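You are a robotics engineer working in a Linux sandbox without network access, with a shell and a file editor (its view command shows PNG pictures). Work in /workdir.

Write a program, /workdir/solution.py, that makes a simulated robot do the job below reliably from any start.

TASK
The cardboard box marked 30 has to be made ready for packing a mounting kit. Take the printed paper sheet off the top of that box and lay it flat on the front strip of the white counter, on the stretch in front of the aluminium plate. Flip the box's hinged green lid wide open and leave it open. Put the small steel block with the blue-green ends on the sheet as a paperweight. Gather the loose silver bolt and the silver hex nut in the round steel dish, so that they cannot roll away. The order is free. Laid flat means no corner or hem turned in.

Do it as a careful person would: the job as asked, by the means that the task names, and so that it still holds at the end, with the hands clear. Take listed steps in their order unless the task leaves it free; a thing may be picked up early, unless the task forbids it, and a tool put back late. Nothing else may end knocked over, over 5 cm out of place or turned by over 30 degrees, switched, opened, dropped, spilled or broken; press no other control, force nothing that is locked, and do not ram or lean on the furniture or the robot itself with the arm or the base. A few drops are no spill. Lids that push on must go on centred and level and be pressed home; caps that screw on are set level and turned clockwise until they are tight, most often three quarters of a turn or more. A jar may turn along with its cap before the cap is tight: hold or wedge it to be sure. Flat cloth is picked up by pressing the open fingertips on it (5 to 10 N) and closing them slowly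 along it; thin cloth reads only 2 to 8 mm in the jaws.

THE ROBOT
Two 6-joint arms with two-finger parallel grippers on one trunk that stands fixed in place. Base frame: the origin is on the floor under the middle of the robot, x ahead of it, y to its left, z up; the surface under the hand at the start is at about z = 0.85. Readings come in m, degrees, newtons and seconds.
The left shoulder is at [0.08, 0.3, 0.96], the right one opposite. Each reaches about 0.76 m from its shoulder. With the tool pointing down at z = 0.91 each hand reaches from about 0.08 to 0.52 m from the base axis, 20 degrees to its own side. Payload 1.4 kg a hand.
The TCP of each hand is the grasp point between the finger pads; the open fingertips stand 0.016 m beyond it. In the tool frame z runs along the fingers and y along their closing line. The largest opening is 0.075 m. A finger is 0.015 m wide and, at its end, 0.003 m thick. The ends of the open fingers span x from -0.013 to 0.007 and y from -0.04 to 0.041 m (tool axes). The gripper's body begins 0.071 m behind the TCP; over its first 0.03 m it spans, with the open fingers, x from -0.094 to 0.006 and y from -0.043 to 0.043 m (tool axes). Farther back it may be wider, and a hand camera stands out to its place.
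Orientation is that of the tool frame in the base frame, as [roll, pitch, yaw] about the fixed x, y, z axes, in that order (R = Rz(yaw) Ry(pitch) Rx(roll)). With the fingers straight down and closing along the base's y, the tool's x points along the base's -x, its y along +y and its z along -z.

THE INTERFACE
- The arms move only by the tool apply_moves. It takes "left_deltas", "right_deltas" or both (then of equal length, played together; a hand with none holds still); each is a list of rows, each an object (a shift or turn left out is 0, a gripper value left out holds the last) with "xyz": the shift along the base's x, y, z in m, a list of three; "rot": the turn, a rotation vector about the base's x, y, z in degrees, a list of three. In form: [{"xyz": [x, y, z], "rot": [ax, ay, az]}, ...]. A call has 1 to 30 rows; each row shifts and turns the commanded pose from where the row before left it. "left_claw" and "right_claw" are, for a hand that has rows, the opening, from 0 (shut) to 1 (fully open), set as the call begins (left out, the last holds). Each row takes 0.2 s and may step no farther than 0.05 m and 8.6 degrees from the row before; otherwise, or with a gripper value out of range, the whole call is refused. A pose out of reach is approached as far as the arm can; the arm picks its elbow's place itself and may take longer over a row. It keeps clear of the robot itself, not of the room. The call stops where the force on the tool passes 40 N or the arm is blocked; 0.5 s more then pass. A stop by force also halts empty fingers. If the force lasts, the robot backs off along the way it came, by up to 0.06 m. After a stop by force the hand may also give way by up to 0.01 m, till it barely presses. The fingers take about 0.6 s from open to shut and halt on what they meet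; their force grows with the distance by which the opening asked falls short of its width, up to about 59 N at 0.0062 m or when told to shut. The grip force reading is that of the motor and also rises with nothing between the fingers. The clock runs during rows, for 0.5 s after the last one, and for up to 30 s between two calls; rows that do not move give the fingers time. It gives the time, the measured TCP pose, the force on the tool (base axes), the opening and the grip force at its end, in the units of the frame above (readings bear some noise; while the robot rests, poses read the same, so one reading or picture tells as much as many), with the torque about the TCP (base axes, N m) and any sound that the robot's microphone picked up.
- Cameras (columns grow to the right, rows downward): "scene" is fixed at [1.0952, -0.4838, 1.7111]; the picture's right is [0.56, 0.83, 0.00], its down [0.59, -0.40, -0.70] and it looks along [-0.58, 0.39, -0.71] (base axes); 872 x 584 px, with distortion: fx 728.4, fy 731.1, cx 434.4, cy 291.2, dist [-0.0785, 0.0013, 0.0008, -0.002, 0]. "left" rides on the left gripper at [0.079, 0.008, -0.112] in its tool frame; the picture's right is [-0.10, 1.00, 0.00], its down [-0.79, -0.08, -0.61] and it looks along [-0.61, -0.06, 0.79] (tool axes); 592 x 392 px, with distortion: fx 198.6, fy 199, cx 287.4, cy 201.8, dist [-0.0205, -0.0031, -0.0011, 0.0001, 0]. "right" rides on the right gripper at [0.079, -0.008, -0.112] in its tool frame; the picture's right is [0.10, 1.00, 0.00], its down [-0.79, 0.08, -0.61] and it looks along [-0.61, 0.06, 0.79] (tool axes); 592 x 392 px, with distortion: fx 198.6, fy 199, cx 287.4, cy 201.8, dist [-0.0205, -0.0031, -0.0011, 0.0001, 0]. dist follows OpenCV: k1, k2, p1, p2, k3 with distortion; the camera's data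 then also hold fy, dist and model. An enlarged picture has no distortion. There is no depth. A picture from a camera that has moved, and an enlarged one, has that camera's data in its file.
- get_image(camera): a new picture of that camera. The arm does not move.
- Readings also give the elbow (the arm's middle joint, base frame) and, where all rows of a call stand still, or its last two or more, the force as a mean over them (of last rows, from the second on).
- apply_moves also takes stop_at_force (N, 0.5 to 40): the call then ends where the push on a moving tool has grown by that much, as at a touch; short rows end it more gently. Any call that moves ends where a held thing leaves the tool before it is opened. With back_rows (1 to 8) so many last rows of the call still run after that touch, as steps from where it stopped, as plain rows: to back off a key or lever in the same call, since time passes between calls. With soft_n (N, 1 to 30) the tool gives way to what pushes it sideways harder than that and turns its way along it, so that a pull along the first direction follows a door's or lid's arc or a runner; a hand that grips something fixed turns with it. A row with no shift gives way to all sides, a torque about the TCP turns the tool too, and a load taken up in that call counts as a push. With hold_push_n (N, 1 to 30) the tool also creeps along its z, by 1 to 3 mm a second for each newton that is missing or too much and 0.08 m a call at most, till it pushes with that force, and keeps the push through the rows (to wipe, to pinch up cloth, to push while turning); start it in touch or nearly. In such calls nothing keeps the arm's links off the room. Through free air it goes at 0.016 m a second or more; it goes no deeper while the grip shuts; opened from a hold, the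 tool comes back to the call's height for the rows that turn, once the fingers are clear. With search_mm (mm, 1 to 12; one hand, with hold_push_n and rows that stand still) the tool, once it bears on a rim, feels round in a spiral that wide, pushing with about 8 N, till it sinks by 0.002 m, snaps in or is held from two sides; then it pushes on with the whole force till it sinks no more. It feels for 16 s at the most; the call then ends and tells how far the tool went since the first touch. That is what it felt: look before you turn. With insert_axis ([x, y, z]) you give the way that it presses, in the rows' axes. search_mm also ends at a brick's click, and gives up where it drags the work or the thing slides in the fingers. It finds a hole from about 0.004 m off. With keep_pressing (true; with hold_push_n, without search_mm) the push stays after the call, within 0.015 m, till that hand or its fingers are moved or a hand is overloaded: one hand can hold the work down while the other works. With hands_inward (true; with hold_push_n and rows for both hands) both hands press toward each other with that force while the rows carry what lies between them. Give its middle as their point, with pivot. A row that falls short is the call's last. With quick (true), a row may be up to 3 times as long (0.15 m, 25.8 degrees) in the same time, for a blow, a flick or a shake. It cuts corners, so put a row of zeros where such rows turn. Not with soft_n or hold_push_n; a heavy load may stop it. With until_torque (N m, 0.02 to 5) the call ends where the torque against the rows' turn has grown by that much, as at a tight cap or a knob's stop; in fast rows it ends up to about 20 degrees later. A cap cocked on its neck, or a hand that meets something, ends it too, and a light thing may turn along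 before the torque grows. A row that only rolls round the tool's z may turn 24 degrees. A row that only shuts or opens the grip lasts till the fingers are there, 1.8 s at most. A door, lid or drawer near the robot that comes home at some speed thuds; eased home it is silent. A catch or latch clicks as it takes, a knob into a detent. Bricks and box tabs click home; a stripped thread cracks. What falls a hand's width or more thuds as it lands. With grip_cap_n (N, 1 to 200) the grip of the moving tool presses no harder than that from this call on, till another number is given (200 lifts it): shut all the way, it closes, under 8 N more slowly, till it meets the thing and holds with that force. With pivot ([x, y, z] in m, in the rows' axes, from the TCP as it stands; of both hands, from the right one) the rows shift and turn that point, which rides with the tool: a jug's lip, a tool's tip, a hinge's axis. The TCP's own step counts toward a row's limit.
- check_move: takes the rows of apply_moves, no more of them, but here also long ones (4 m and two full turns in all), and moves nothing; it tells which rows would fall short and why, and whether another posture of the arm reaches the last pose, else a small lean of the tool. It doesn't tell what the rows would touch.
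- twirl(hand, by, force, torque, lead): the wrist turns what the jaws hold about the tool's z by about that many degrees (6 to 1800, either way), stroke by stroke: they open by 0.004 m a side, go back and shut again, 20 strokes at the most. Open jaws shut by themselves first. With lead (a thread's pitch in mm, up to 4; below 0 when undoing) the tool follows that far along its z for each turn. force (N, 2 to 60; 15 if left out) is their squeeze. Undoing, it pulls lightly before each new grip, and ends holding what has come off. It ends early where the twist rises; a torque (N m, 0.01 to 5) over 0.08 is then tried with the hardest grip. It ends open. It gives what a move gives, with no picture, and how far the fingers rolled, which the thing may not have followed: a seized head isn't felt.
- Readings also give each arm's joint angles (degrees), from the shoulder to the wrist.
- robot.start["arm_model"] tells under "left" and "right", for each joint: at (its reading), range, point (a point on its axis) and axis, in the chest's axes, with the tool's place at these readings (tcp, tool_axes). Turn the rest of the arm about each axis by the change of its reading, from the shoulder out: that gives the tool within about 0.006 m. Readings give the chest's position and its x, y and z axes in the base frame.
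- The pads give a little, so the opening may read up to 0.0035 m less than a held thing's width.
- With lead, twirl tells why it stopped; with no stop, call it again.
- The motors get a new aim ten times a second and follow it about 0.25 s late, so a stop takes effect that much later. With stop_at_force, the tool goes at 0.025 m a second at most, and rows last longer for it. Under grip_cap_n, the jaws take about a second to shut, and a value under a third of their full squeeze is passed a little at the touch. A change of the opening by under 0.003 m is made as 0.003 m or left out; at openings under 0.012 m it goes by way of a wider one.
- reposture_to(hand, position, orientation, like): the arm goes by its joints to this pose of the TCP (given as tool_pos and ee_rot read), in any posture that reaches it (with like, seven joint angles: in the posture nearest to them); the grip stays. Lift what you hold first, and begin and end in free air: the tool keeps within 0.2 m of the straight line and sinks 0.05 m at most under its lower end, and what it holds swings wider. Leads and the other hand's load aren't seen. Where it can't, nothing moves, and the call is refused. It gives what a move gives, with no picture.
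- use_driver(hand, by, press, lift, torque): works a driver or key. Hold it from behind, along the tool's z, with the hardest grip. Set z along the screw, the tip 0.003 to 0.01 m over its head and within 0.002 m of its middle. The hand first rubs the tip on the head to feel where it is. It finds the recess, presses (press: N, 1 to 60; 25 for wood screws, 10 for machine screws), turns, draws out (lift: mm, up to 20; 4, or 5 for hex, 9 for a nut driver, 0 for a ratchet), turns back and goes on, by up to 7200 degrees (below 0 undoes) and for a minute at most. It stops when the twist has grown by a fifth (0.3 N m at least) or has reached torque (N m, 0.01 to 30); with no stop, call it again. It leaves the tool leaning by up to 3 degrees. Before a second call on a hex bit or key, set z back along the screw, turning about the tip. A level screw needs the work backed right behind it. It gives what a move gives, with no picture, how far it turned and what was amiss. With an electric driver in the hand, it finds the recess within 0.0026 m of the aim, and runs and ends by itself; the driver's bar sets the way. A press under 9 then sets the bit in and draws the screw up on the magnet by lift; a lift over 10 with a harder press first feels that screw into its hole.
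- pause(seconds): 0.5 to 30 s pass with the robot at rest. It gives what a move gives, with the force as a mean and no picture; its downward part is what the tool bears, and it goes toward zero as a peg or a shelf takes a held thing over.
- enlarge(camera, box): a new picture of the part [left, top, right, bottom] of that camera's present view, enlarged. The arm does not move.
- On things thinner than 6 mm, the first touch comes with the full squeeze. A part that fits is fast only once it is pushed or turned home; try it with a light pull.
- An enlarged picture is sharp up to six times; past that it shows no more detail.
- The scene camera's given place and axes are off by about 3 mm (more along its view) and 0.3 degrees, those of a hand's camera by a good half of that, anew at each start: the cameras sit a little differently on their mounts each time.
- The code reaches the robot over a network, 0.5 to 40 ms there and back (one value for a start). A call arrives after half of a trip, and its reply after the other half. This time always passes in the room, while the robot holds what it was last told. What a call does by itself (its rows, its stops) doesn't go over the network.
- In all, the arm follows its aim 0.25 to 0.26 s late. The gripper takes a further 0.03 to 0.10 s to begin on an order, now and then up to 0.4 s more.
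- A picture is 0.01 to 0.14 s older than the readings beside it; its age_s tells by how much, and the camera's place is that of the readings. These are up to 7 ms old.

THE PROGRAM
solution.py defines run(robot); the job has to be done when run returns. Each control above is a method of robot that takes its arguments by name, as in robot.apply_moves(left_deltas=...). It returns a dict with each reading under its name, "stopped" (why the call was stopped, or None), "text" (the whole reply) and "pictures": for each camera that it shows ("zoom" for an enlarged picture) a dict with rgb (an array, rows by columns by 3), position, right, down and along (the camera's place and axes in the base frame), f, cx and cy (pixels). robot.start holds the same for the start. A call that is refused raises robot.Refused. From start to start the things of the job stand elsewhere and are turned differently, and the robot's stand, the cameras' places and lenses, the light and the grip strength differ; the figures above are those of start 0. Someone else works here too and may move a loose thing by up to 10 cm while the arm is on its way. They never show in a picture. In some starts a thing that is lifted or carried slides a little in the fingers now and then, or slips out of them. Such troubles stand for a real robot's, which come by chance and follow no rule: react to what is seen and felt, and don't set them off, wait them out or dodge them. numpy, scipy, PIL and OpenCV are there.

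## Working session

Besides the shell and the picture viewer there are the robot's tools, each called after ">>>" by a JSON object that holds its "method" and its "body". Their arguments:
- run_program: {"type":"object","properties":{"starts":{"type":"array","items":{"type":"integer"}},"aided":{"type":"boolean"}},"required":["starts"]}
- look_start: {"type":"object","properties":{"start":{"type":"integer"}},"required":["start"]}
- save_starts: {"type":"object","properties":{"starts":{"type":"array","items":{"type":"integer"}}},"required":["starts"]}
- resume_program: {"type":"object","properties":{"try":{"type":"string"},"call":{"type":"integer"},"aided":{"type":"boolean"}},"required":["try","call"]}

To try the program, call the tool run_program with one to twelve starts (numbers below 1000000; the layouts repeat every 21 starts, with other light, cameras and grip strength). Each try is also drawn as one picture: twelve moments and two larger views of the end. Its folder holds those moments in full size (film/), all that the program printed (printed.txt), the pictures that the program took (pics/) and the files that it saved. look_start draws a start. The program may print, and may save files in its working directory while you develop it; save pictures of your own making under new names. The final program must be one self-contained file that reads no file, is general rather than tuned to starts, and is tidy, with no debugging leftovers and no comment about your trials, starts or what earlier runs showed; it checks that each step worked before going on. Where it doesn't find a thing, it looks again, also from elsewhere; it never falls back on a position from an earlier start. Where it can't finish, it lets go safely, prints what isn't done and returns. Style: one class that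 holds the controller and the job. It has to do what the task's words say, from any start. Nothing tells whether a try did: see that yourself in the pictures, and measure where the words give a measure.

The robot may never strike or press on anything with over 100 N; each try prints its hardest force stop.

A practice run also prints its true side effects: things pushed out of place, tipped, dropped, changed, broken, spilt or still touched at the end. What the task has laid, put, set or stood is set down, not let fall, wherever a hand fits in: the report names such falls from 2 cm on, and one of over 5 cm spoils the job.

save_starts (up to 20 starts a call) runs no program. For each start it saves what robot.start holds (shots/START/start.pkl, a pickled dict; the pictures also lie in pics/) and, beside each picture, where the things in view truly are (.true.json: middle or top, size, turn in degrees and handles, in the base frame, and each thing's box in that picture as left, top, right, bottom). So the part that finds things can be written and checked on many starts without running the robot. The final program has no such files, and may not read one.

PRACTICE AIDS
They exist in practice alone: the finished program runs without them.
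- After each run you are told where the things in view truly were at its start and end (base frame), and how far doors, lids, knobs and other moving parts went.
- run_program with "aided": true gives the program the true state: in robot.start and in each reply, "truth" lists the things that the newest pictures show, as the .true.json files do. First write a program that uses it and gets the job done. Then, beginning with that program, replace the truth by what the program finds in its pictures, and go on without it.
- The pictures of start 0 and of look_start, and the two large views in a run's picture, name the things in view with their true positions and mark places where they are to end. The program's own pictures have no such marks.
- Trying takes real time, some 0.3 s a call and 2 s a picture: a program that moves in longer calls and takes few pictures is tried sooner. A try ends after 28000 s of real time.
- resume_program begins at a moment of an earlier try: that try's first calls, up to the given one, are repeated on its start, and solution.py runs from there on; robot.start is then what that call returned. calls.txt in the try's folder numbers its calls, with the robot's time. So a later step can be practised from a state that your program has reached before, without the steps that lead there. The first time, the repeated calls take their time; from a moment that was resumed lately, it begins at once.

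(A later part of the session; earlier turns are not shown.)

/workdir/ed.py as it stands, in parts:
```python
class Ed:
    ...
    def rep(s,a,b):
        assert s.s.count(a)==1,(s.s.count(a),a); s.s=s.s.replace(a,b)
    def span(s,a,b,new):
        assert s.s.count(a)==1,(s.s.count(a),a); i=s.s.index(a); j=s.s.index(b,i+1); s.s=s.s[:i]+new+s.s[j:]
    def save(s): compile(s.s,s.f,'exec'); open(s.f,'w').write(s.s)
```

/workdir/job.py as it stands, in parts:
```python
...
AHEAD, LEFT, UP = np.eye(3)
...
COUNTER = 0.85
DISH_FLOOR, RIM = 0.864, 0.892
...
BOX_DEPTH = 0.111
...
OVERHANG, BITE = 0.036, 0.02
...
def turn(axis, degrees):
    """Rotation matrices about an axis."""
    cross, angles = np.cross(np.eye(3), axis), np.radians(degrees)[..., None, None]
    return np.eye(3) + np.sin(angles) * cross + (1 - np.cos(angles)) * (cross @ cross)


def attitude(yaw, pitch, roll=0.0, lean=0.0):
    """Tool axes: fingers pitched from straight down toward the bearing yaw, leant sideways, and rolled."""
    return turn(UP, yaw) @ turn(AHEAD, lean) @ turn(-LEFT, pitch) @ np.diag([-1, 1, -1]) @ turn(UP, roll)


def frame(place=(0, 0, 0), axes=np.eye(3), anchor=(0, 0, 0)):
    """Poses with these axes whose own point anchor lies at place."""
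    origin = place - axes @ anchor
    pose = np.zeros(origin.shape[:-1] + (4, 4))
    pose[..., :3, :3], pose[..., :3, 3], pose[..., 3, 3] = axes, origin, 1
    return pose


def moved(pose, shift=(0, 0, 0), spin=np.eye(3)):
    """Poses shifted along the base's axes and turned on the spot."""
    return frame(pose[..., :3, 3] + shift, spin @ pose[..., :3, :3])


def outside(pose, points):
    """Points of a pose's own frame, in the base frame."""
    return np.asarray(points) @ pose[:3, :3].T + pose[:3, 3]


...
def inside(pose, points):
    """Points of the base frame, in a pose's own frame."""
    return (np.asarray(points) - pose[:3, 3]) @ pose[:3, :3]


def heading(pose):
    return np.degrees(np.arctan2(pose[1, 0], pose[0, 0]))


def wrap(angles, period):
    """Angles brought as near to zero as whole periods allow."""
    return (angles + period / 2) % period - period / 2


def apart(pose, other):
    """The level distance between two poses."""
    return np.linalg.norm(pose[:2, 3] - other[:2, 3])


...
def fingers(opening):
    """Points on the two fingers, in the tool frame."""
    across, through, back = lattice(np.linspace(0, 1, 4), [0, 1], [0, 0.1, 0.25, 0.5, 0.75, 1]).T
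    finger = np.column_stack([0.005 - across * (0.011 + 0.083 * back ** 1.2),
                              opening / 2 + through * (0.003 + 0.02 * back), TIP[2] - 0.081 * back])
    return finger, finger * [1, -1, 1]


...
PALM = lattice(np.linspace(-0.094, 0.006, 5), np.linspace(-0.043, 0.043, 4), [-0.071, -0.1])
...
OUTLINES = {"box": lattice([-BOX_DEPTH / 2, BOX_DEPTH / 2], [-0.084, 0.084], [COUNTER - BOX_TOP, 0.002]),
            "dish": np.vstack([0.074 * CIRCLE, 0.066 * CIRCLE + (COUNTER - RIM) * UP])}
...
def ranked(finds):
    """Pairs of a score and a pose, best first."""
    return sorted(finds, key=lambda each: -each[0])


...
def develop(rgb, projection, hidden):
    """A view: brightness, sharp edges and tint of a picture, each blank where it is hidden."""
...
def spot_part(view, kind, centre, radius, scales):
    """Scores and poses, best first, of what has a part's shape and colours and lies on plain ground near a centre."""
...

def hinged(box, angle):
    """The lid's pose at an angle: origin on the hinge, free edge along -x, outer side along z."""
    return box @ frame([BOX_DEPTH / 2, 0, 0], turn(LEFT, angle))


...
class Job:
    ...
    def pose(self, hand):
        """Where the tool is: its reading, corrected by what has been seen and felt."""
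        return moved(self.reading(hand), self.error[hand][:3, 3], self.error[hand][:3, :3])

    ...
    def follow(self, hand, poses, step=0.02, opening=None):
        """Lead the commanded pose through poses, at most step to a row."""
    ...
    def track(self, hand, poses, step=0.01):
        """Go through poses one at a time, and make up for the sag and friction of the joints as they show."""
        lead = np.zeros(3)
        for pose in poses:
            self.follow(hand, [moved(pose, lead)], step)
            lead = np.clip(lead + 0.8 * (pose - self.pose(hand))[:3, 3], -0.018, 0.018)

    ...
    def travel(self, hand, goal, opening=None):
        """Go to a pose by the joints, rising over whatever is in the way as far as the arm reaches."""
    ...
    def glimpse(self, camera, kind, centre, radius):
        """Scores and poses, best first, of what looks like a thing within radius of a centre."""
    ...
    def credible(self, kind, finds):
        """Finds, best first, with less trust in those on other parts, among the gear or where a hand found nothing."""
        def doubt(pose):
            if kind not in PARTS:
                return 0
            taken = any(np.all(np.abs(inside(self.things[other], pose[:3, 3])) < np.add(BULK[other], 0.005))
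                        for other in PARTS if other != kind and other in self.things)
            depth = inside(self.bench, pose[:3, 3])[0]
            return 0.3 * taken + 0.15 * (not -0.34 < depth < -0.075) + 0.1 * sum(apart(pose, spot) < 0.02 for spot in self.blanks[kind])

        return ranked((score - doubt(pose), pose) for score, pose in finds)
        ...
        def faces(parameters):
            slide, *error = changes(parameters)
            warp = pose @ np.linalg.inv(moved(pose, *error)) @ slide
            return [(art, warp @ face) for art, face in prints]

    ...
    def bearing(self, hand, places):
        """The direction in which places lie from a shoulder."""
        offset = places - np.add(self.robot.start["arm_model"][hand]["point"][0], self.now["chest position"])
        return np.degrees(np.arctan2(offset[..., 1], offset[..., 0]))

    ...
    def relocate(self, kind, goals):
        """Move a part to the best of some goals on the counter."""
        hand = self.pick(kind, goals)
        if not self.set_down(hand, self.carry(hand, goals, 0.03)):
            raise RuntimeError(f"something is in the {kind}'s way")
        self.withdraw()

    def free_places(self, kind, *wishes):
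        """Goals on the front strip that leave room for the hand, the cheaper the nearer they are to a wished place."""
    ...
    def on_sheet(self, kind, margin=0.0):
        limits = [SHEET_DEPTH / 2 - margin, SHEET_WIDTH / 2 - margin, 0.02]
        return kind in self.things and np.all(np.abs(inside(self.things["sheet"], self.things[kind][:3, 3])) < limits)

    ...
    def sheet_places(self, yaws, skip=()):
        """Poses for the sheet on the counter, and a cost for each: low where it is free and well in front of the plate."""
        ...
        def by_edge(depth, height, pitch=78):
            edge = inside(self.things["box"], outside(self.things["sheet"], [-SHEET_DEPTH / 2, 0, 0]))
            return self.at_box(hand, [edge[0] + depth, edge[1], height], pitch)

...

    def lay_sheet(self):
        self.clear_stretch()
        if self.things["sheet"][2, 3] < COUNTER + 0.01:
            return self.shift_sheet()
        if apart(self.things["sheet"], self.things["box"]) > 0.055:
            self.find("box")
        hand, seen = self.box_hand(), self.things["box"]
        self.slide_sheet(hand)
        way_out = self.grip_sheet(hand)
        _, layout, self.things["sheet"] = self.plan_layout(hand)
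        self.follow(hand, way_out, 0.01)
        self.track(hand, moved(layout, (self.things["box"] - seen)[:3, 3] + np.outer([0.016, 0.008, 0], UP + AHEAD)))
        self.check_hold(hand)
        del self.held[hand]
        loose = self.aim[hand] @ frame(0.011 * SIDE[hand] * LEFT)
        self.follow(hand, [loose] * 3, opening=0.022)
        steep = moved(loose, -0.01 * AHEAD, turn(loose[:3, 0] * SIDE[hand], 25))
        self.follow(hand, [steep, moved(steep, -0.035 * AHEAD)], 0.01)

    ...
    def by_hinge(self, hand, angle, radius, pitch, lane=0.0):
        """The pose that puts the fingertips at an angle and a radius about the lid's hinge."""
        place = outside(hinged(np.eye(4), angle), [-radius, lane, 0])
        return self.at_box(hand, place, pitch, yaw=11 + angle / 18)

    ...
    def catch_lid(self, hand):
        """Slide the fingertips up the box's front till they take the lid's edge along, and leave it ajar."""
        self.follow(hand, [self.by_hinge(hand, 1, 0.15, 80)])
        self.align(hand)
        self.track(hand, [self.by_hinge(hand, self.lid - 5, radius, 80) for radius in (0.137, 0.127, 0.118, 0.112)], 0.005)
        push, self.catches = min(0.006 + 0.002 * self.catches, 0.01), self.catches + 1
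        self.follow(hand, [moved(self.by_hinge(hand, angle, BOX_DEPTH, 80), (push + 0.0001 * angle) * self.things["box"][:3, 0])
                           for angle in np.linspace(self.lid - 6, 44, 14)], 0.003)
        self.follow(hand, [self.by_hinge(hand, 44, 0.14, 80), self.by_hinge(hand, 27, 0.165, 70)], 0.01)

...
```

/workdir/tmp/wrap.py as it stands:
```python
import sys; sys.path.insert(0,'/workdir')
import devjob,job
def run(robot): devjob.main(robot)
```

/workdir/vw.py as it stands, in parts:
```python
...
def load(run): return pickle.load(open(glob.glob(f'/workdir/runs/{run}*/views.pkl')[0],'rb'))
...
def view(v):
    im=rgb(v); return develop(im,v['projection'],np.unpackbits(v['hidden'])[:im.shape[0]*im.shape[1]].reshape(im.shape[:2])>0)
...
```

```bash
cd /workdir && awk 'length>120{print FILENAME":"FNR": "length": "$0}' job.py; python3 -m pyflakes job.py 2>&1 | head; python3 - <<'EOF'
import ast,re
src=open('job.py').read(); t=ast.parse(src)
names=[n.name for n in ast.walk(t) if isinstance(n,(ast.FunctionDef,))]+[x.id for n in t.body if isinstance(n,ast.Assign) for tg in n.targets for x in ast.walk(tg) if isinstance(x,ast.Name)]
for n in names:
    if len(re.findall(r'\b'+n+r'\b',src))<2: print('unused',n)
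print([n.name for n in ast.walk(t) if isinstance(n,ast.FunctionDef) and not ast.get_docstring(n)])
EOF
```

```text
job.py:33: 123: # The part of the counter's front strip that lies before the plate: least and greatest x and y, from the box's first place.
job.py:230: 121:     """How well faces(parameters), pairs of a print and its pose, can be made to match a view, and by what parameters."""
job.py:308: 128:     return ranked((scores[row, column], frame(centre + grain * np.array([len(scores) // 2 - row, len(scores) // 2 - column, 0]),
job.py:393: 121:             step = np.degrees(flipped @ np.linalg.solve(jacobian @ flipped + 1e-4 * np.eye(6), error[..., None]))[..., 0]
job.py:404: 123:             rows += [{"xyz": (shift / count).tolist(), "rot": (twist @ self.error[hand][:3, :3] / count).tolist()}] * count
job.py:526: 131:             screens = [*screens, *(outside(self.pose(camera), piece) for piece in (*fingers(self.now[camera + "_opening"]), PALM))]
job.py:537: 124:             screened = [other for other in OUTLINES if other in self.things and (centre[2] < DISH_FLOOR or other != "dish")]
job.py:571: 128:             self.travel(hand, frame(np.array([min(centre[0], 0.5), centre[1], 0.98]), attitude(self.bearing(hand, centre), 30)))
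job.py:582: 136:             return 0.3 * taken + 0.15 * (not -0.34 < depth < -0.075) + 0.1 * sum(apart(pose, spot) < 0.02 for spot in self.blanks[kind])
job.py:594: 124:             rough = self.credible(kind, [each for centre in centres for each in self.glimpse(camera, kind, centre, radius)])
job.py:607: 132:         """Match a hand's view to the prints of the box and what lies on it: correct their place, and the hand's height and tilt."""
job.py:614: 127:             return moved(front, [x, y, 0], turn(UP, yaw)) @ np.linalg.inv(front), z * UP, turn(AHEAD, roll) @ turn(LEFT, pitch)
job.py:660: 147:             costs += (1.3 if kind == "nut" else 1) * pitch + 1.2 * np.abs(lean) + askew + 20 * (kind in self.lost) * self.random.random(len(costs))
job.py:674: 121:             twist = (kind != "nut") * wrap(heading(self.things[kind]) - heading(planned), 90 if kind == "block" else 180)
job.py:828: 122:         """How far sheets at these poses stick out of the stretch in front of the plate, ahead or behind and to a side."""
job.py:841: 123:         """Poses for the sheet on the counter, and a cost for each: low where it is free and well in front of the plate."""
job.py:955: 121:         self.track(hand, [by_edge(*stage) for stage in ((-0.018, 0), (-0.008, 0), (0.006, 0.002), (BITE, 0.004))], 0.008)
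job.py:966: 124:         if self.sheet_places([0])[1].min() > self.sheet_places([0], ["block"])[1].min() + 30 and not self.on_sheet("block"):
job.py:967: 128:             self.relocate("block", self.free_places("block", *outside(self.bench, [[-0.24, -0.25, 0], [-0.24, 0.2, 0]])[:, :2]))
job.py:1005: 123:         self.track(hand, [self.by_hinge(hand, self.lid - 5, radius, 80) for radius in (0.137, 0.127, 0.118, 0.112)], 0.005)
job.py:1007: 128:         self.follow(hand, [moved(self.by_hinge(hand, angle, BOX_DEPTH, 80), (push + 0.0001 * angle) * self.things["box"][:3, 0])
python3.13: No module named pyflakes
unused __init__
['heading', 'project', 'run', 'likeness', 'placed', 'support', '__init__', 'reading', 'correct', 'nudge', 'check_hold', 'stowed', 'stow', 'box_hand', 'on_sheet', 'sheet_laid', 'lay_sheet', 'open_lid', 'sheet_weighted', 'weight_sheet', 'doubt', 'changes', 'faces', 'goals', 'above', 'reach', 'by_edge']
```

```bash
cd /workdir && cat > tmp/e2.py <<'EOF'
from ed import Ed
e=Ed()
e.rep("# The part of the counter's front strip that lies before the plate: least and greatest x and y, from the box's first place.",
      "# The part of the counter's front strip before the plate: least and greatest x and y, from the box's first place.")
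e.rep('"""How well faces(parameters), pairs of a print and its pose, can be made to match a view, and by what parameters."""',
      '"""The score and parameters at which faces(parameters), pairs of a print and its pose, best match a view."""')
e.span('''    return ranked((scores[row, column], frame(centre''','''

def hinged''','''    places = centre + grain * (len(scores) // 2 - peaks) @ [AHEAD, LEFT]
    return ranked(zip(scores[tuple(peaks.T)], frame(places, turn(UP, tried[choices[tuple(peaks.T)], 0]))))
''')
e.rep('''            step = np.degrees(flipped @ np.linalg.solve(jacobian @ flipped + 1e-4 * np.eye(6), error[..., None]))[..., 0]
''','''            damped = jacobian @ flipped + 1e-4 * np.eye(6)
            step = np.degrees(flipped @ np.linalg.solve(damped, error[..., None]))[..., 0]
''')
e.rep('''            rows += [{"xyz": (shift / count).tolist(), "rot": (twist @ self.error[hand][:3, :3] / count).tolist()}] * count
''','''            twist = twist @ self.error[hand][:3, :3]
            rows += [{"xyz": (shift / count).tolist(), "rot": (twist / count).tolist()}] * count
''')
e.rep('''            screens = [*screens, *(outside(self.pose(camera), piece) for piece in (*fingers(self.now[camera + "_opening"]), PALM))]
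''','''            body = [*fingers(self.now[camera + "_opening"]), PALM]
            screens = [*screens, *(outside(self.pose(camera), piece) for piece in body)]
''')
e.rep('''            screened = [other for other in OUTLINES if other in self.things and (centre[2] < DISH_FLOOR or other != "dish")]
            screens = [outside(self.things[other], OUTLINES[other]) for other in screened if camera == "scene"]
''','''            screens = [outside(self.things[other], outline) for other, outline in OUTLINES.items()
                       if camera == "scene" and other in self.things and (centre[2] < DISH_FLOOR or other != "dish")]
''')
e.rep('''            self.travel(hand, frame(np.array([min(centre[0], 0.5), centre[1], 0.98]), attitude(self.bearing(hand, centre), 30)))
''','''            self.travel(hand, frame([min(centre[0], 0.5), centre[1], 0.98], attitude(self.bearing(hand, centre), 30)))
''')
e.rep('''            depth = inside(self.bench, pose[:3, 3])[0]
            return 0.3 * taken + 0.15 * (not -0.34 < depth < -0.075) + 0.1 * sum(apart(pose, spot) < 0.02 for spot in self.blanks[kind])
''','''            on_strip = -0.34 < inside(self.bench, pose[:3, 3])[0] < -0.075
            blanks = sum(apart(pose, spot) < 0.02 for spot in self.blanks[kind])
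            return 0.3 * taken + 0.15 * (not on_strip) + 0.1 * blanks
''')
e.rep('''            rough = self.credible(kind, [each for centre in centres for each in self.glimpse(camera, kind, centre, radius)])
''','''            rough = [each for centre in centres for each in self.glimpse(camera, kind, centre, radius)]
            rough = self.credible(kind, rough)
''')
e.rep('''"""Match a hand's view to the prints of the box and what lies on it: correct their place, and the hand's height and tilt."""''',
      '''"""Match a hand's view to the prints of box and sheet: correct their place, and the hand's height and tilt."""''')
e.rep('''            return moved(front, [x, y, 0], turn(UP, yaw)) @ np.linalg.inv(front), z * UP, turn(AHEAD, roll) @ turn(LEFT, pitch)
''','''            slide = moved(front, [x, y, 0], turn(UP, yaw)) @ np.linalg.inv(front)
            return slide, z * UP, turn(AHEAD, roll) @ turn(LEFT, pitch)
''')
e.rep('''            costs += (1.3 if kind == "nut" else 1) * pitch + 1.2 * np.abs(lean) + askew + 20 * (kind in self.lost) * self.random.random(len(costs))
''','''            costs += (1.3 if kind == "nut" else 1) * pitch + 1.2 * np.abs(lean) + askew
            # A part that has got away once is taken in some other way.
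            costs += 20 * (kind in self.lost) * self.random.random(len(costs))
''')
e.rep('''            twist = (kind != "nut") * wrap(heading(self.things[kind]) - heading(planned), 90 if kind == "block" else 180)
''','''            twist = heading(self.things[kind]) - heading(planned)
            twist = 0 if kind == "nut" else wrap(twist, 90 if kind == "block" else 180)
''')
e.rep('"""How far sheets at these poses stick out of the stretch in front of the plate, ahead or behind and to a side."""',
      '"""How far sheets at these poses stick out of the stretch in front of the plate, in depth and sideways."""')
e.rep('"""Poses for the sheet on the counter, and a cost for each: low where it is free and well in front of the plate."""',
      '"""Poses for the sheet on the counter, and their costs: low where it is free and well in front of the plate."""')
e.rep('''        self.track(hand, [by_edge(*stage) for stage in ((-0.018, 0), (-0.008, 0), (0.006, 0.002), (BITE, 0.004))], 0.008)
''','''        way_in = [by_edge(-0.018, 0), by_edge(-0.008, 0), by_edge(0.006, 0.002), by_edge(BITE, 0.004)]
        self.track(hand, way_in, 0.008)
''')
e.span('''        if self.sheet_places([0])[1].min() > self.sheet_places''','''
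    def lay_sheet''','''        hindrance = self.sheet_places([0])[1].min() - self.sheet_places([0], ["block"])[1].min()
        if hindrance > 30 and not self.on_sheet("block"):
            asides = outside(self.bench, [[-0.24, -0.25, 0], [-0.24, 0.2, 0]])[:, :2]
            self.relocate("block", self.free_places("block", *asides))
''')
e.span('''        self.track(hand, [self.by_hinge(hand, self.lid - 5, radius, 80)''','''        self.follow(hand, [self.by_hinge(hand, 44, 0.14, 80)''','''        approach = [self.by_hinge(hand, self.lid - 5, radius, 80) for radius in (0.137, 0.127, 0.118, 0.112)]
        self.track(hand, approach, 0.005)
        push, inward = min(0.006 + 0.002 * self.catches, 0.01), self.things["box"][:3, 0]
        self.catches += 1
        self.follow(hand, [moved(self.by_hinge(hand, angle, BOX_DEPTH, 80), (push + 0.0001 * angle) * inward)
                           for angle in np.linspace(self.lid - 6, 44, 14)], 0.003)
''')
e.save()
EOF
cat ed.py; PYTHONPATH=. python3 tmp/e2.py && awk 'length>120{print FILENAME":"FNR": "length": "$0}' job.py; diff tmp/job_c6.py job.py | head -150
```

```text
class Ed:
    def __init__(s,f='/workdir/job.py'): s.f=f; s.s=open(f).read()
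    def rep(s,a,b):
        assert s.s.count(a)==1,(s.s.count(a),a); s.s=s.s.replace(a,b)
    def span(s,a,b,new):
        assert s.s.count(a)==1,(s.s.count(a),a); i=s.s.index(a); j=s.s.index(b,i+1); s.s=s.s[:i]+new+s.s[j:]
    def save(s): compile(s.s,s.f,'exec'); open(s.f,'w').write(s.s)
33c33
< # The part of the counter's front strip that lies before the plate: least and greatest x and y, from the box's first place.
---
> # The part of the counter's front strip before the plate: least and greatest x and y, from the box's first place.
230c230
<     """How well faces(parameters), pairs of a print and its pose, can be made to match a view, and by what parameters."""
---
>     """The score and parameters at which faces(parameters), pairs of a print and its pose, best match a view."""
308,309c308,309
<     return ranked((scores[row, column], frame(centre + grain * np.array([len(scores) // 2 - row, len(scores) // 2 - column, 0]),
<                                               turn(UP, tried[choices[row, column], 0]))) for row, column in peaks)
---
>     places = centre + grain * (len(scores) // 2 - peaks) @ [AHEAD, LEFT]
>     return ranked(zip(scores[tuple(peaks.T)], frame(places, turn(UP, tried[choices[tuple(peaks.T)], 0]))))
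393c393,394
<             step = np.degrees(flipped @ np.linalg.solve(jacobian @ flipped + 1e-4 * np.eye(6), error[..., None]))[..., 0]
---
>             damped = jacobian @ flipped + 1e-4 * np.eye(6)
>             step = np.degrees(flipped @ np.linalg.solve(damped, error[..., None]))[..., 0]
404c405,406
<             rows += [{"xyz": (shift / count).tolist(), "rot": (twist @ self.error[hand][:3, :3] / count).tolist()}] * count
---
>             twist = twist @ self.error[hand][:3, :3]
>             rows += [{"xyz": (shift / count).tolist(), "rot": (twist / count).tolist()}] * count
526c528,529
<             screens = [*screens, *(outside(self.pose(camera), piece) for piece in (*fingers(self.now[camera + "_opening"]), PALM))]
---
>             body = [*fingers(self.now[camera + "_opening"]), PALM]
>             screens = [*screens, *(outside(self.pose(camera), piece) for piece in body)]
537,538c540,541
<             screened = [other for other in OUTLINES if other in self.things and (centre[2] < DISH_FLOOR or other != "dish")]
<             screens = [outside(self.things[other], OUTLINES[other]) for other in screened if camera == "scene"]
---
>             screens = [outside(self.things[other], outline) for other, outline in OUTLINES.items()
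>                        if camera == "scene" and other in self.things and (centre[2] < DISH_FLOOR or other != "dish")]
551a555,556
>                 for part in filter(self.in_dish, PARTS if kind == "dish" else ()):
>                     self.things[part] = moved(self.things[part], (pose - self.things[kind])[:3, 3] * [1, 1, 0])
569c574
<             self.travel(hand, frame(np.array([min(centre[0], 0.5), centre[1], 0.98]), attitude(self.bearing(hand, centre), 30)))
---
>             self.travel(hand, frame([min(centre[0], 0.5), centre[1], 0.98], attitude(self.bearing(hand, centre), 30)))
579,580c584,586
<             depth = inside(self.bench, pose[:3, 3])[0]
<             return 0.3 * taken + 0.15 * (not -0.34 < depth < -0.075) + 0.1 * sum(apart(pose, spot) < 0.02 for spot in self.blanks[kind])
---
>             on_strip = -0.34 < inside(self.bench, pose[:3, 3])[0] < -0.075
>             blanks = sum(apart(pose, spot) < 0.02 for spot in self.blanks[kind])
>             return 0.3 * taken + 0.15 * (not on_strip) + 0.1 * blanks
592c598,599
<             rough = self.credible(kind, [each for centre in centres for each in self.glimpse(camera, kind, centre, radius)])
---
>             rough = [each for centre in centres for each in self.glimpse(camera, kind, centre, radius)]
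>             rough = self.credible(kind, rough)
605c612
<         """Match a hand's view to the prints of the box and what lies on it: correct their place, and the hand's height and tilt."""
---
>         """Match a hand's view to the prints of box and sheet: correct their place, and the hand's height and tilt."""
612c619,620
<             return moved(front, [x, y, 0], turn(UP, yaw)) @ np.linalg.inv(front), z * UP, turn(AHEAD, roll) @ turn(LEFT, pitch)
---
>             slide = moved(front, [x, y, 0], turn(UP, yaw)) @ np.linalg.inv(front)
>             return slide, z * UP, turn(AHEAD, roll) @ turn(LEFT, pitch)
658c666,668
<             costs += (1.3 if kind == "nut" else 1) * pitch + 1.2 * np.abs(lean) + askew + 20 * (kind in self.lost) * self.random.random(len(costs))
---
>             costs += (1.3 if kind == "nut" else 1) * pitch + 1.2 * np.abs(lean) + askew
>             # A part that has got away once is taken in some other way.
>             costs += 20 * (kind in self.lost) * self.random.random(len(costs))
672c682,683
<             twist = (kind != "nut") * wrap(heading(self.things[kind]) - heading(planned), 90 if kind == "block" else 180)
---
>             twist = heading(self.things[kind]) - heading(planned)
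>             twist = 0 if kind == "nut" else wrap(twist, 90 if kind == "block" else 180)
775a787,790
>     def in_dish(self, kind):
>         """Whether a part has been seen to rest on the dish's floor."""
>         return kind in self.things and self.things[kind][2, 3] > DISH_FLOOR - 0.005
> 
777d791
<         """Whether a part has been felt or seen to rest on the dish's floor."""
779c793
<         if kind not in self.things or self.things[kind][2, 3] < DISH_FLOOR - 0.005:
---
>         if not self.in_dish(kind):
781c795
<         return self.things[kind][2, 3] > DISH_FLOOR - 0.005
---
>         return self.in_dish(kind)
785c799
<             offsets = np.vstack([[0, 0, 0], 0.016 * CIRCLE[::3], *[0.027 * CIRCLE[::3]] * (kind == "nut")])
---
>             offsets = np.vstack([[0, 0, 0], 0.016 * CIRCLE[::3], *[0.024 * CIRCLE[::3]] * (kind == "nut")])
795c809
<                 sides = moved(drop, np.outer([-0.012, 0.012], turn(UP, heading(drop))[:, 1]))
---
>                 sides = moved(drop, np.outer([-0.016, 0.016], turn(UP, heading(drop))[:, 1]))
823c837
<         """How far sheets at these poses stick out of the stretch in front of the plate, ahead or behind and to a side."""
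---
>         """How far sheets at these poses stick out of the stretch in front of the plate, in depth and sideways."""
836c850
<         """Poses for the sheet on the counter, and a cost for each: low where it is free and well in front of the plate."""
---
>         """Poses for the sheet on the counter, and their costs: low where it is free and well in front of the plate."""
950c964,965
<         self.track(hand, [by_edge(*stage) for stage in ((-0.018, 0), (-0.008, 0), (0.006, 0.002), (BITE, 0.004))], 0.008)
---
>         way_in = [by_edge(-0.018, 0), by_edge(-0.008, 0), by_edge(0.006, 0.002), by_edge(BITE, 0.004)]
>         self.track(hand, way_in, 0.008)
961,962c976,979
<         if self.sheet_places([0])[1].min() > self.sheet_places([0], ["block"])[1].min() + 30 and not self.on_sheet("block"):
<             self.relocate("block", self.free_places("block", *outside(self.bench, [[-0.24, -0.25, 0], [-0.24, 0.2, 0]])[:, :2]))
---
>         hindrance = self.sheet_places([0])[1].min() - self.sheet_places([0], ["block"])[1].min()
>         if hindrance > 30 and not self.on_sheet("block"):
>             asides = outside(self.bench, [[-0.24, -0.25, 0], [-0.24, 0.2, 0]])[:, :2]
>             self.relocate("block", self.free_places("block", *asides))
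1000,1002c1017,1021
<         self.track(hand, [self.by_hinge(hand, self.lid - 5, radius, 80) for radius in (0.137, 0.127, 0.118, 0.112)], 0.005)
<         push, self.catches = min(0.006 + 0.002 * self.catches, 0.01), self.catches + 1
<         self.follow(hand, [moved(self.by_hinge(hand, angle, BOX_DEPTH, 80), (push + 0.0001 * angle) * self.things["box"][:3, 0])
---
>         approach = [self.by_hinge(hand, self.lid - 5, radius, 80) for radius in (0.137, 0.127, 0.118, 0.112)]
>         self.track(hand, approach, 0.005)
>         push, inward = min(0.006 + 0.002 * self.catches, 0.01), self.things["box"][:3, 0]
>         self.catches += 1
>         self.follow(hand, [moved(self.by_hinge(hand, angle, BOX_DEPTH, 80), (push + 0.0001 * angle) * inward)
```

```bash
cd /workdir && python3 - <<'EOF'
import pickle,numpy as np,cv2,job
from job import *
V=pickle.load(open('runs/035_start24/views.pkl','rb'))
v=[v for v in V if v.get('kind')=='nut'][0]
rgb=cv2.imdecode(v['jpg'],1); hid=np.unpackbits(v['hidden'])[:rgb.shape[0]*rgb.shape[1]].reshape(rgb.shape[:2])>0
view=develop(rgb,v['projection'],hid)
c=np.array([*v['centre'][:2],COUNTER])
print([(round(float(s),2),p[:3,3].round(3)) for s,p in spot_part(view,'nut',c,v['search'],[1])[:3]], v['truth']['nut']['centre'])
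view=develop(rgb*0+200,v['projection'],hid)
print(spot_part(view,'bolt',c,0.03,[1]))
EOF
cp tmp/wrap.py solution.py
```

```text
[(0.96, array([0.537, 0.033, 0.85 ])), (0.25, array([0.359, 0.235, 0.85 ])), (0.24, array([0.663, 0.234, 0.85 ]))] [0.536, 0.037, 0.854]
[]
```

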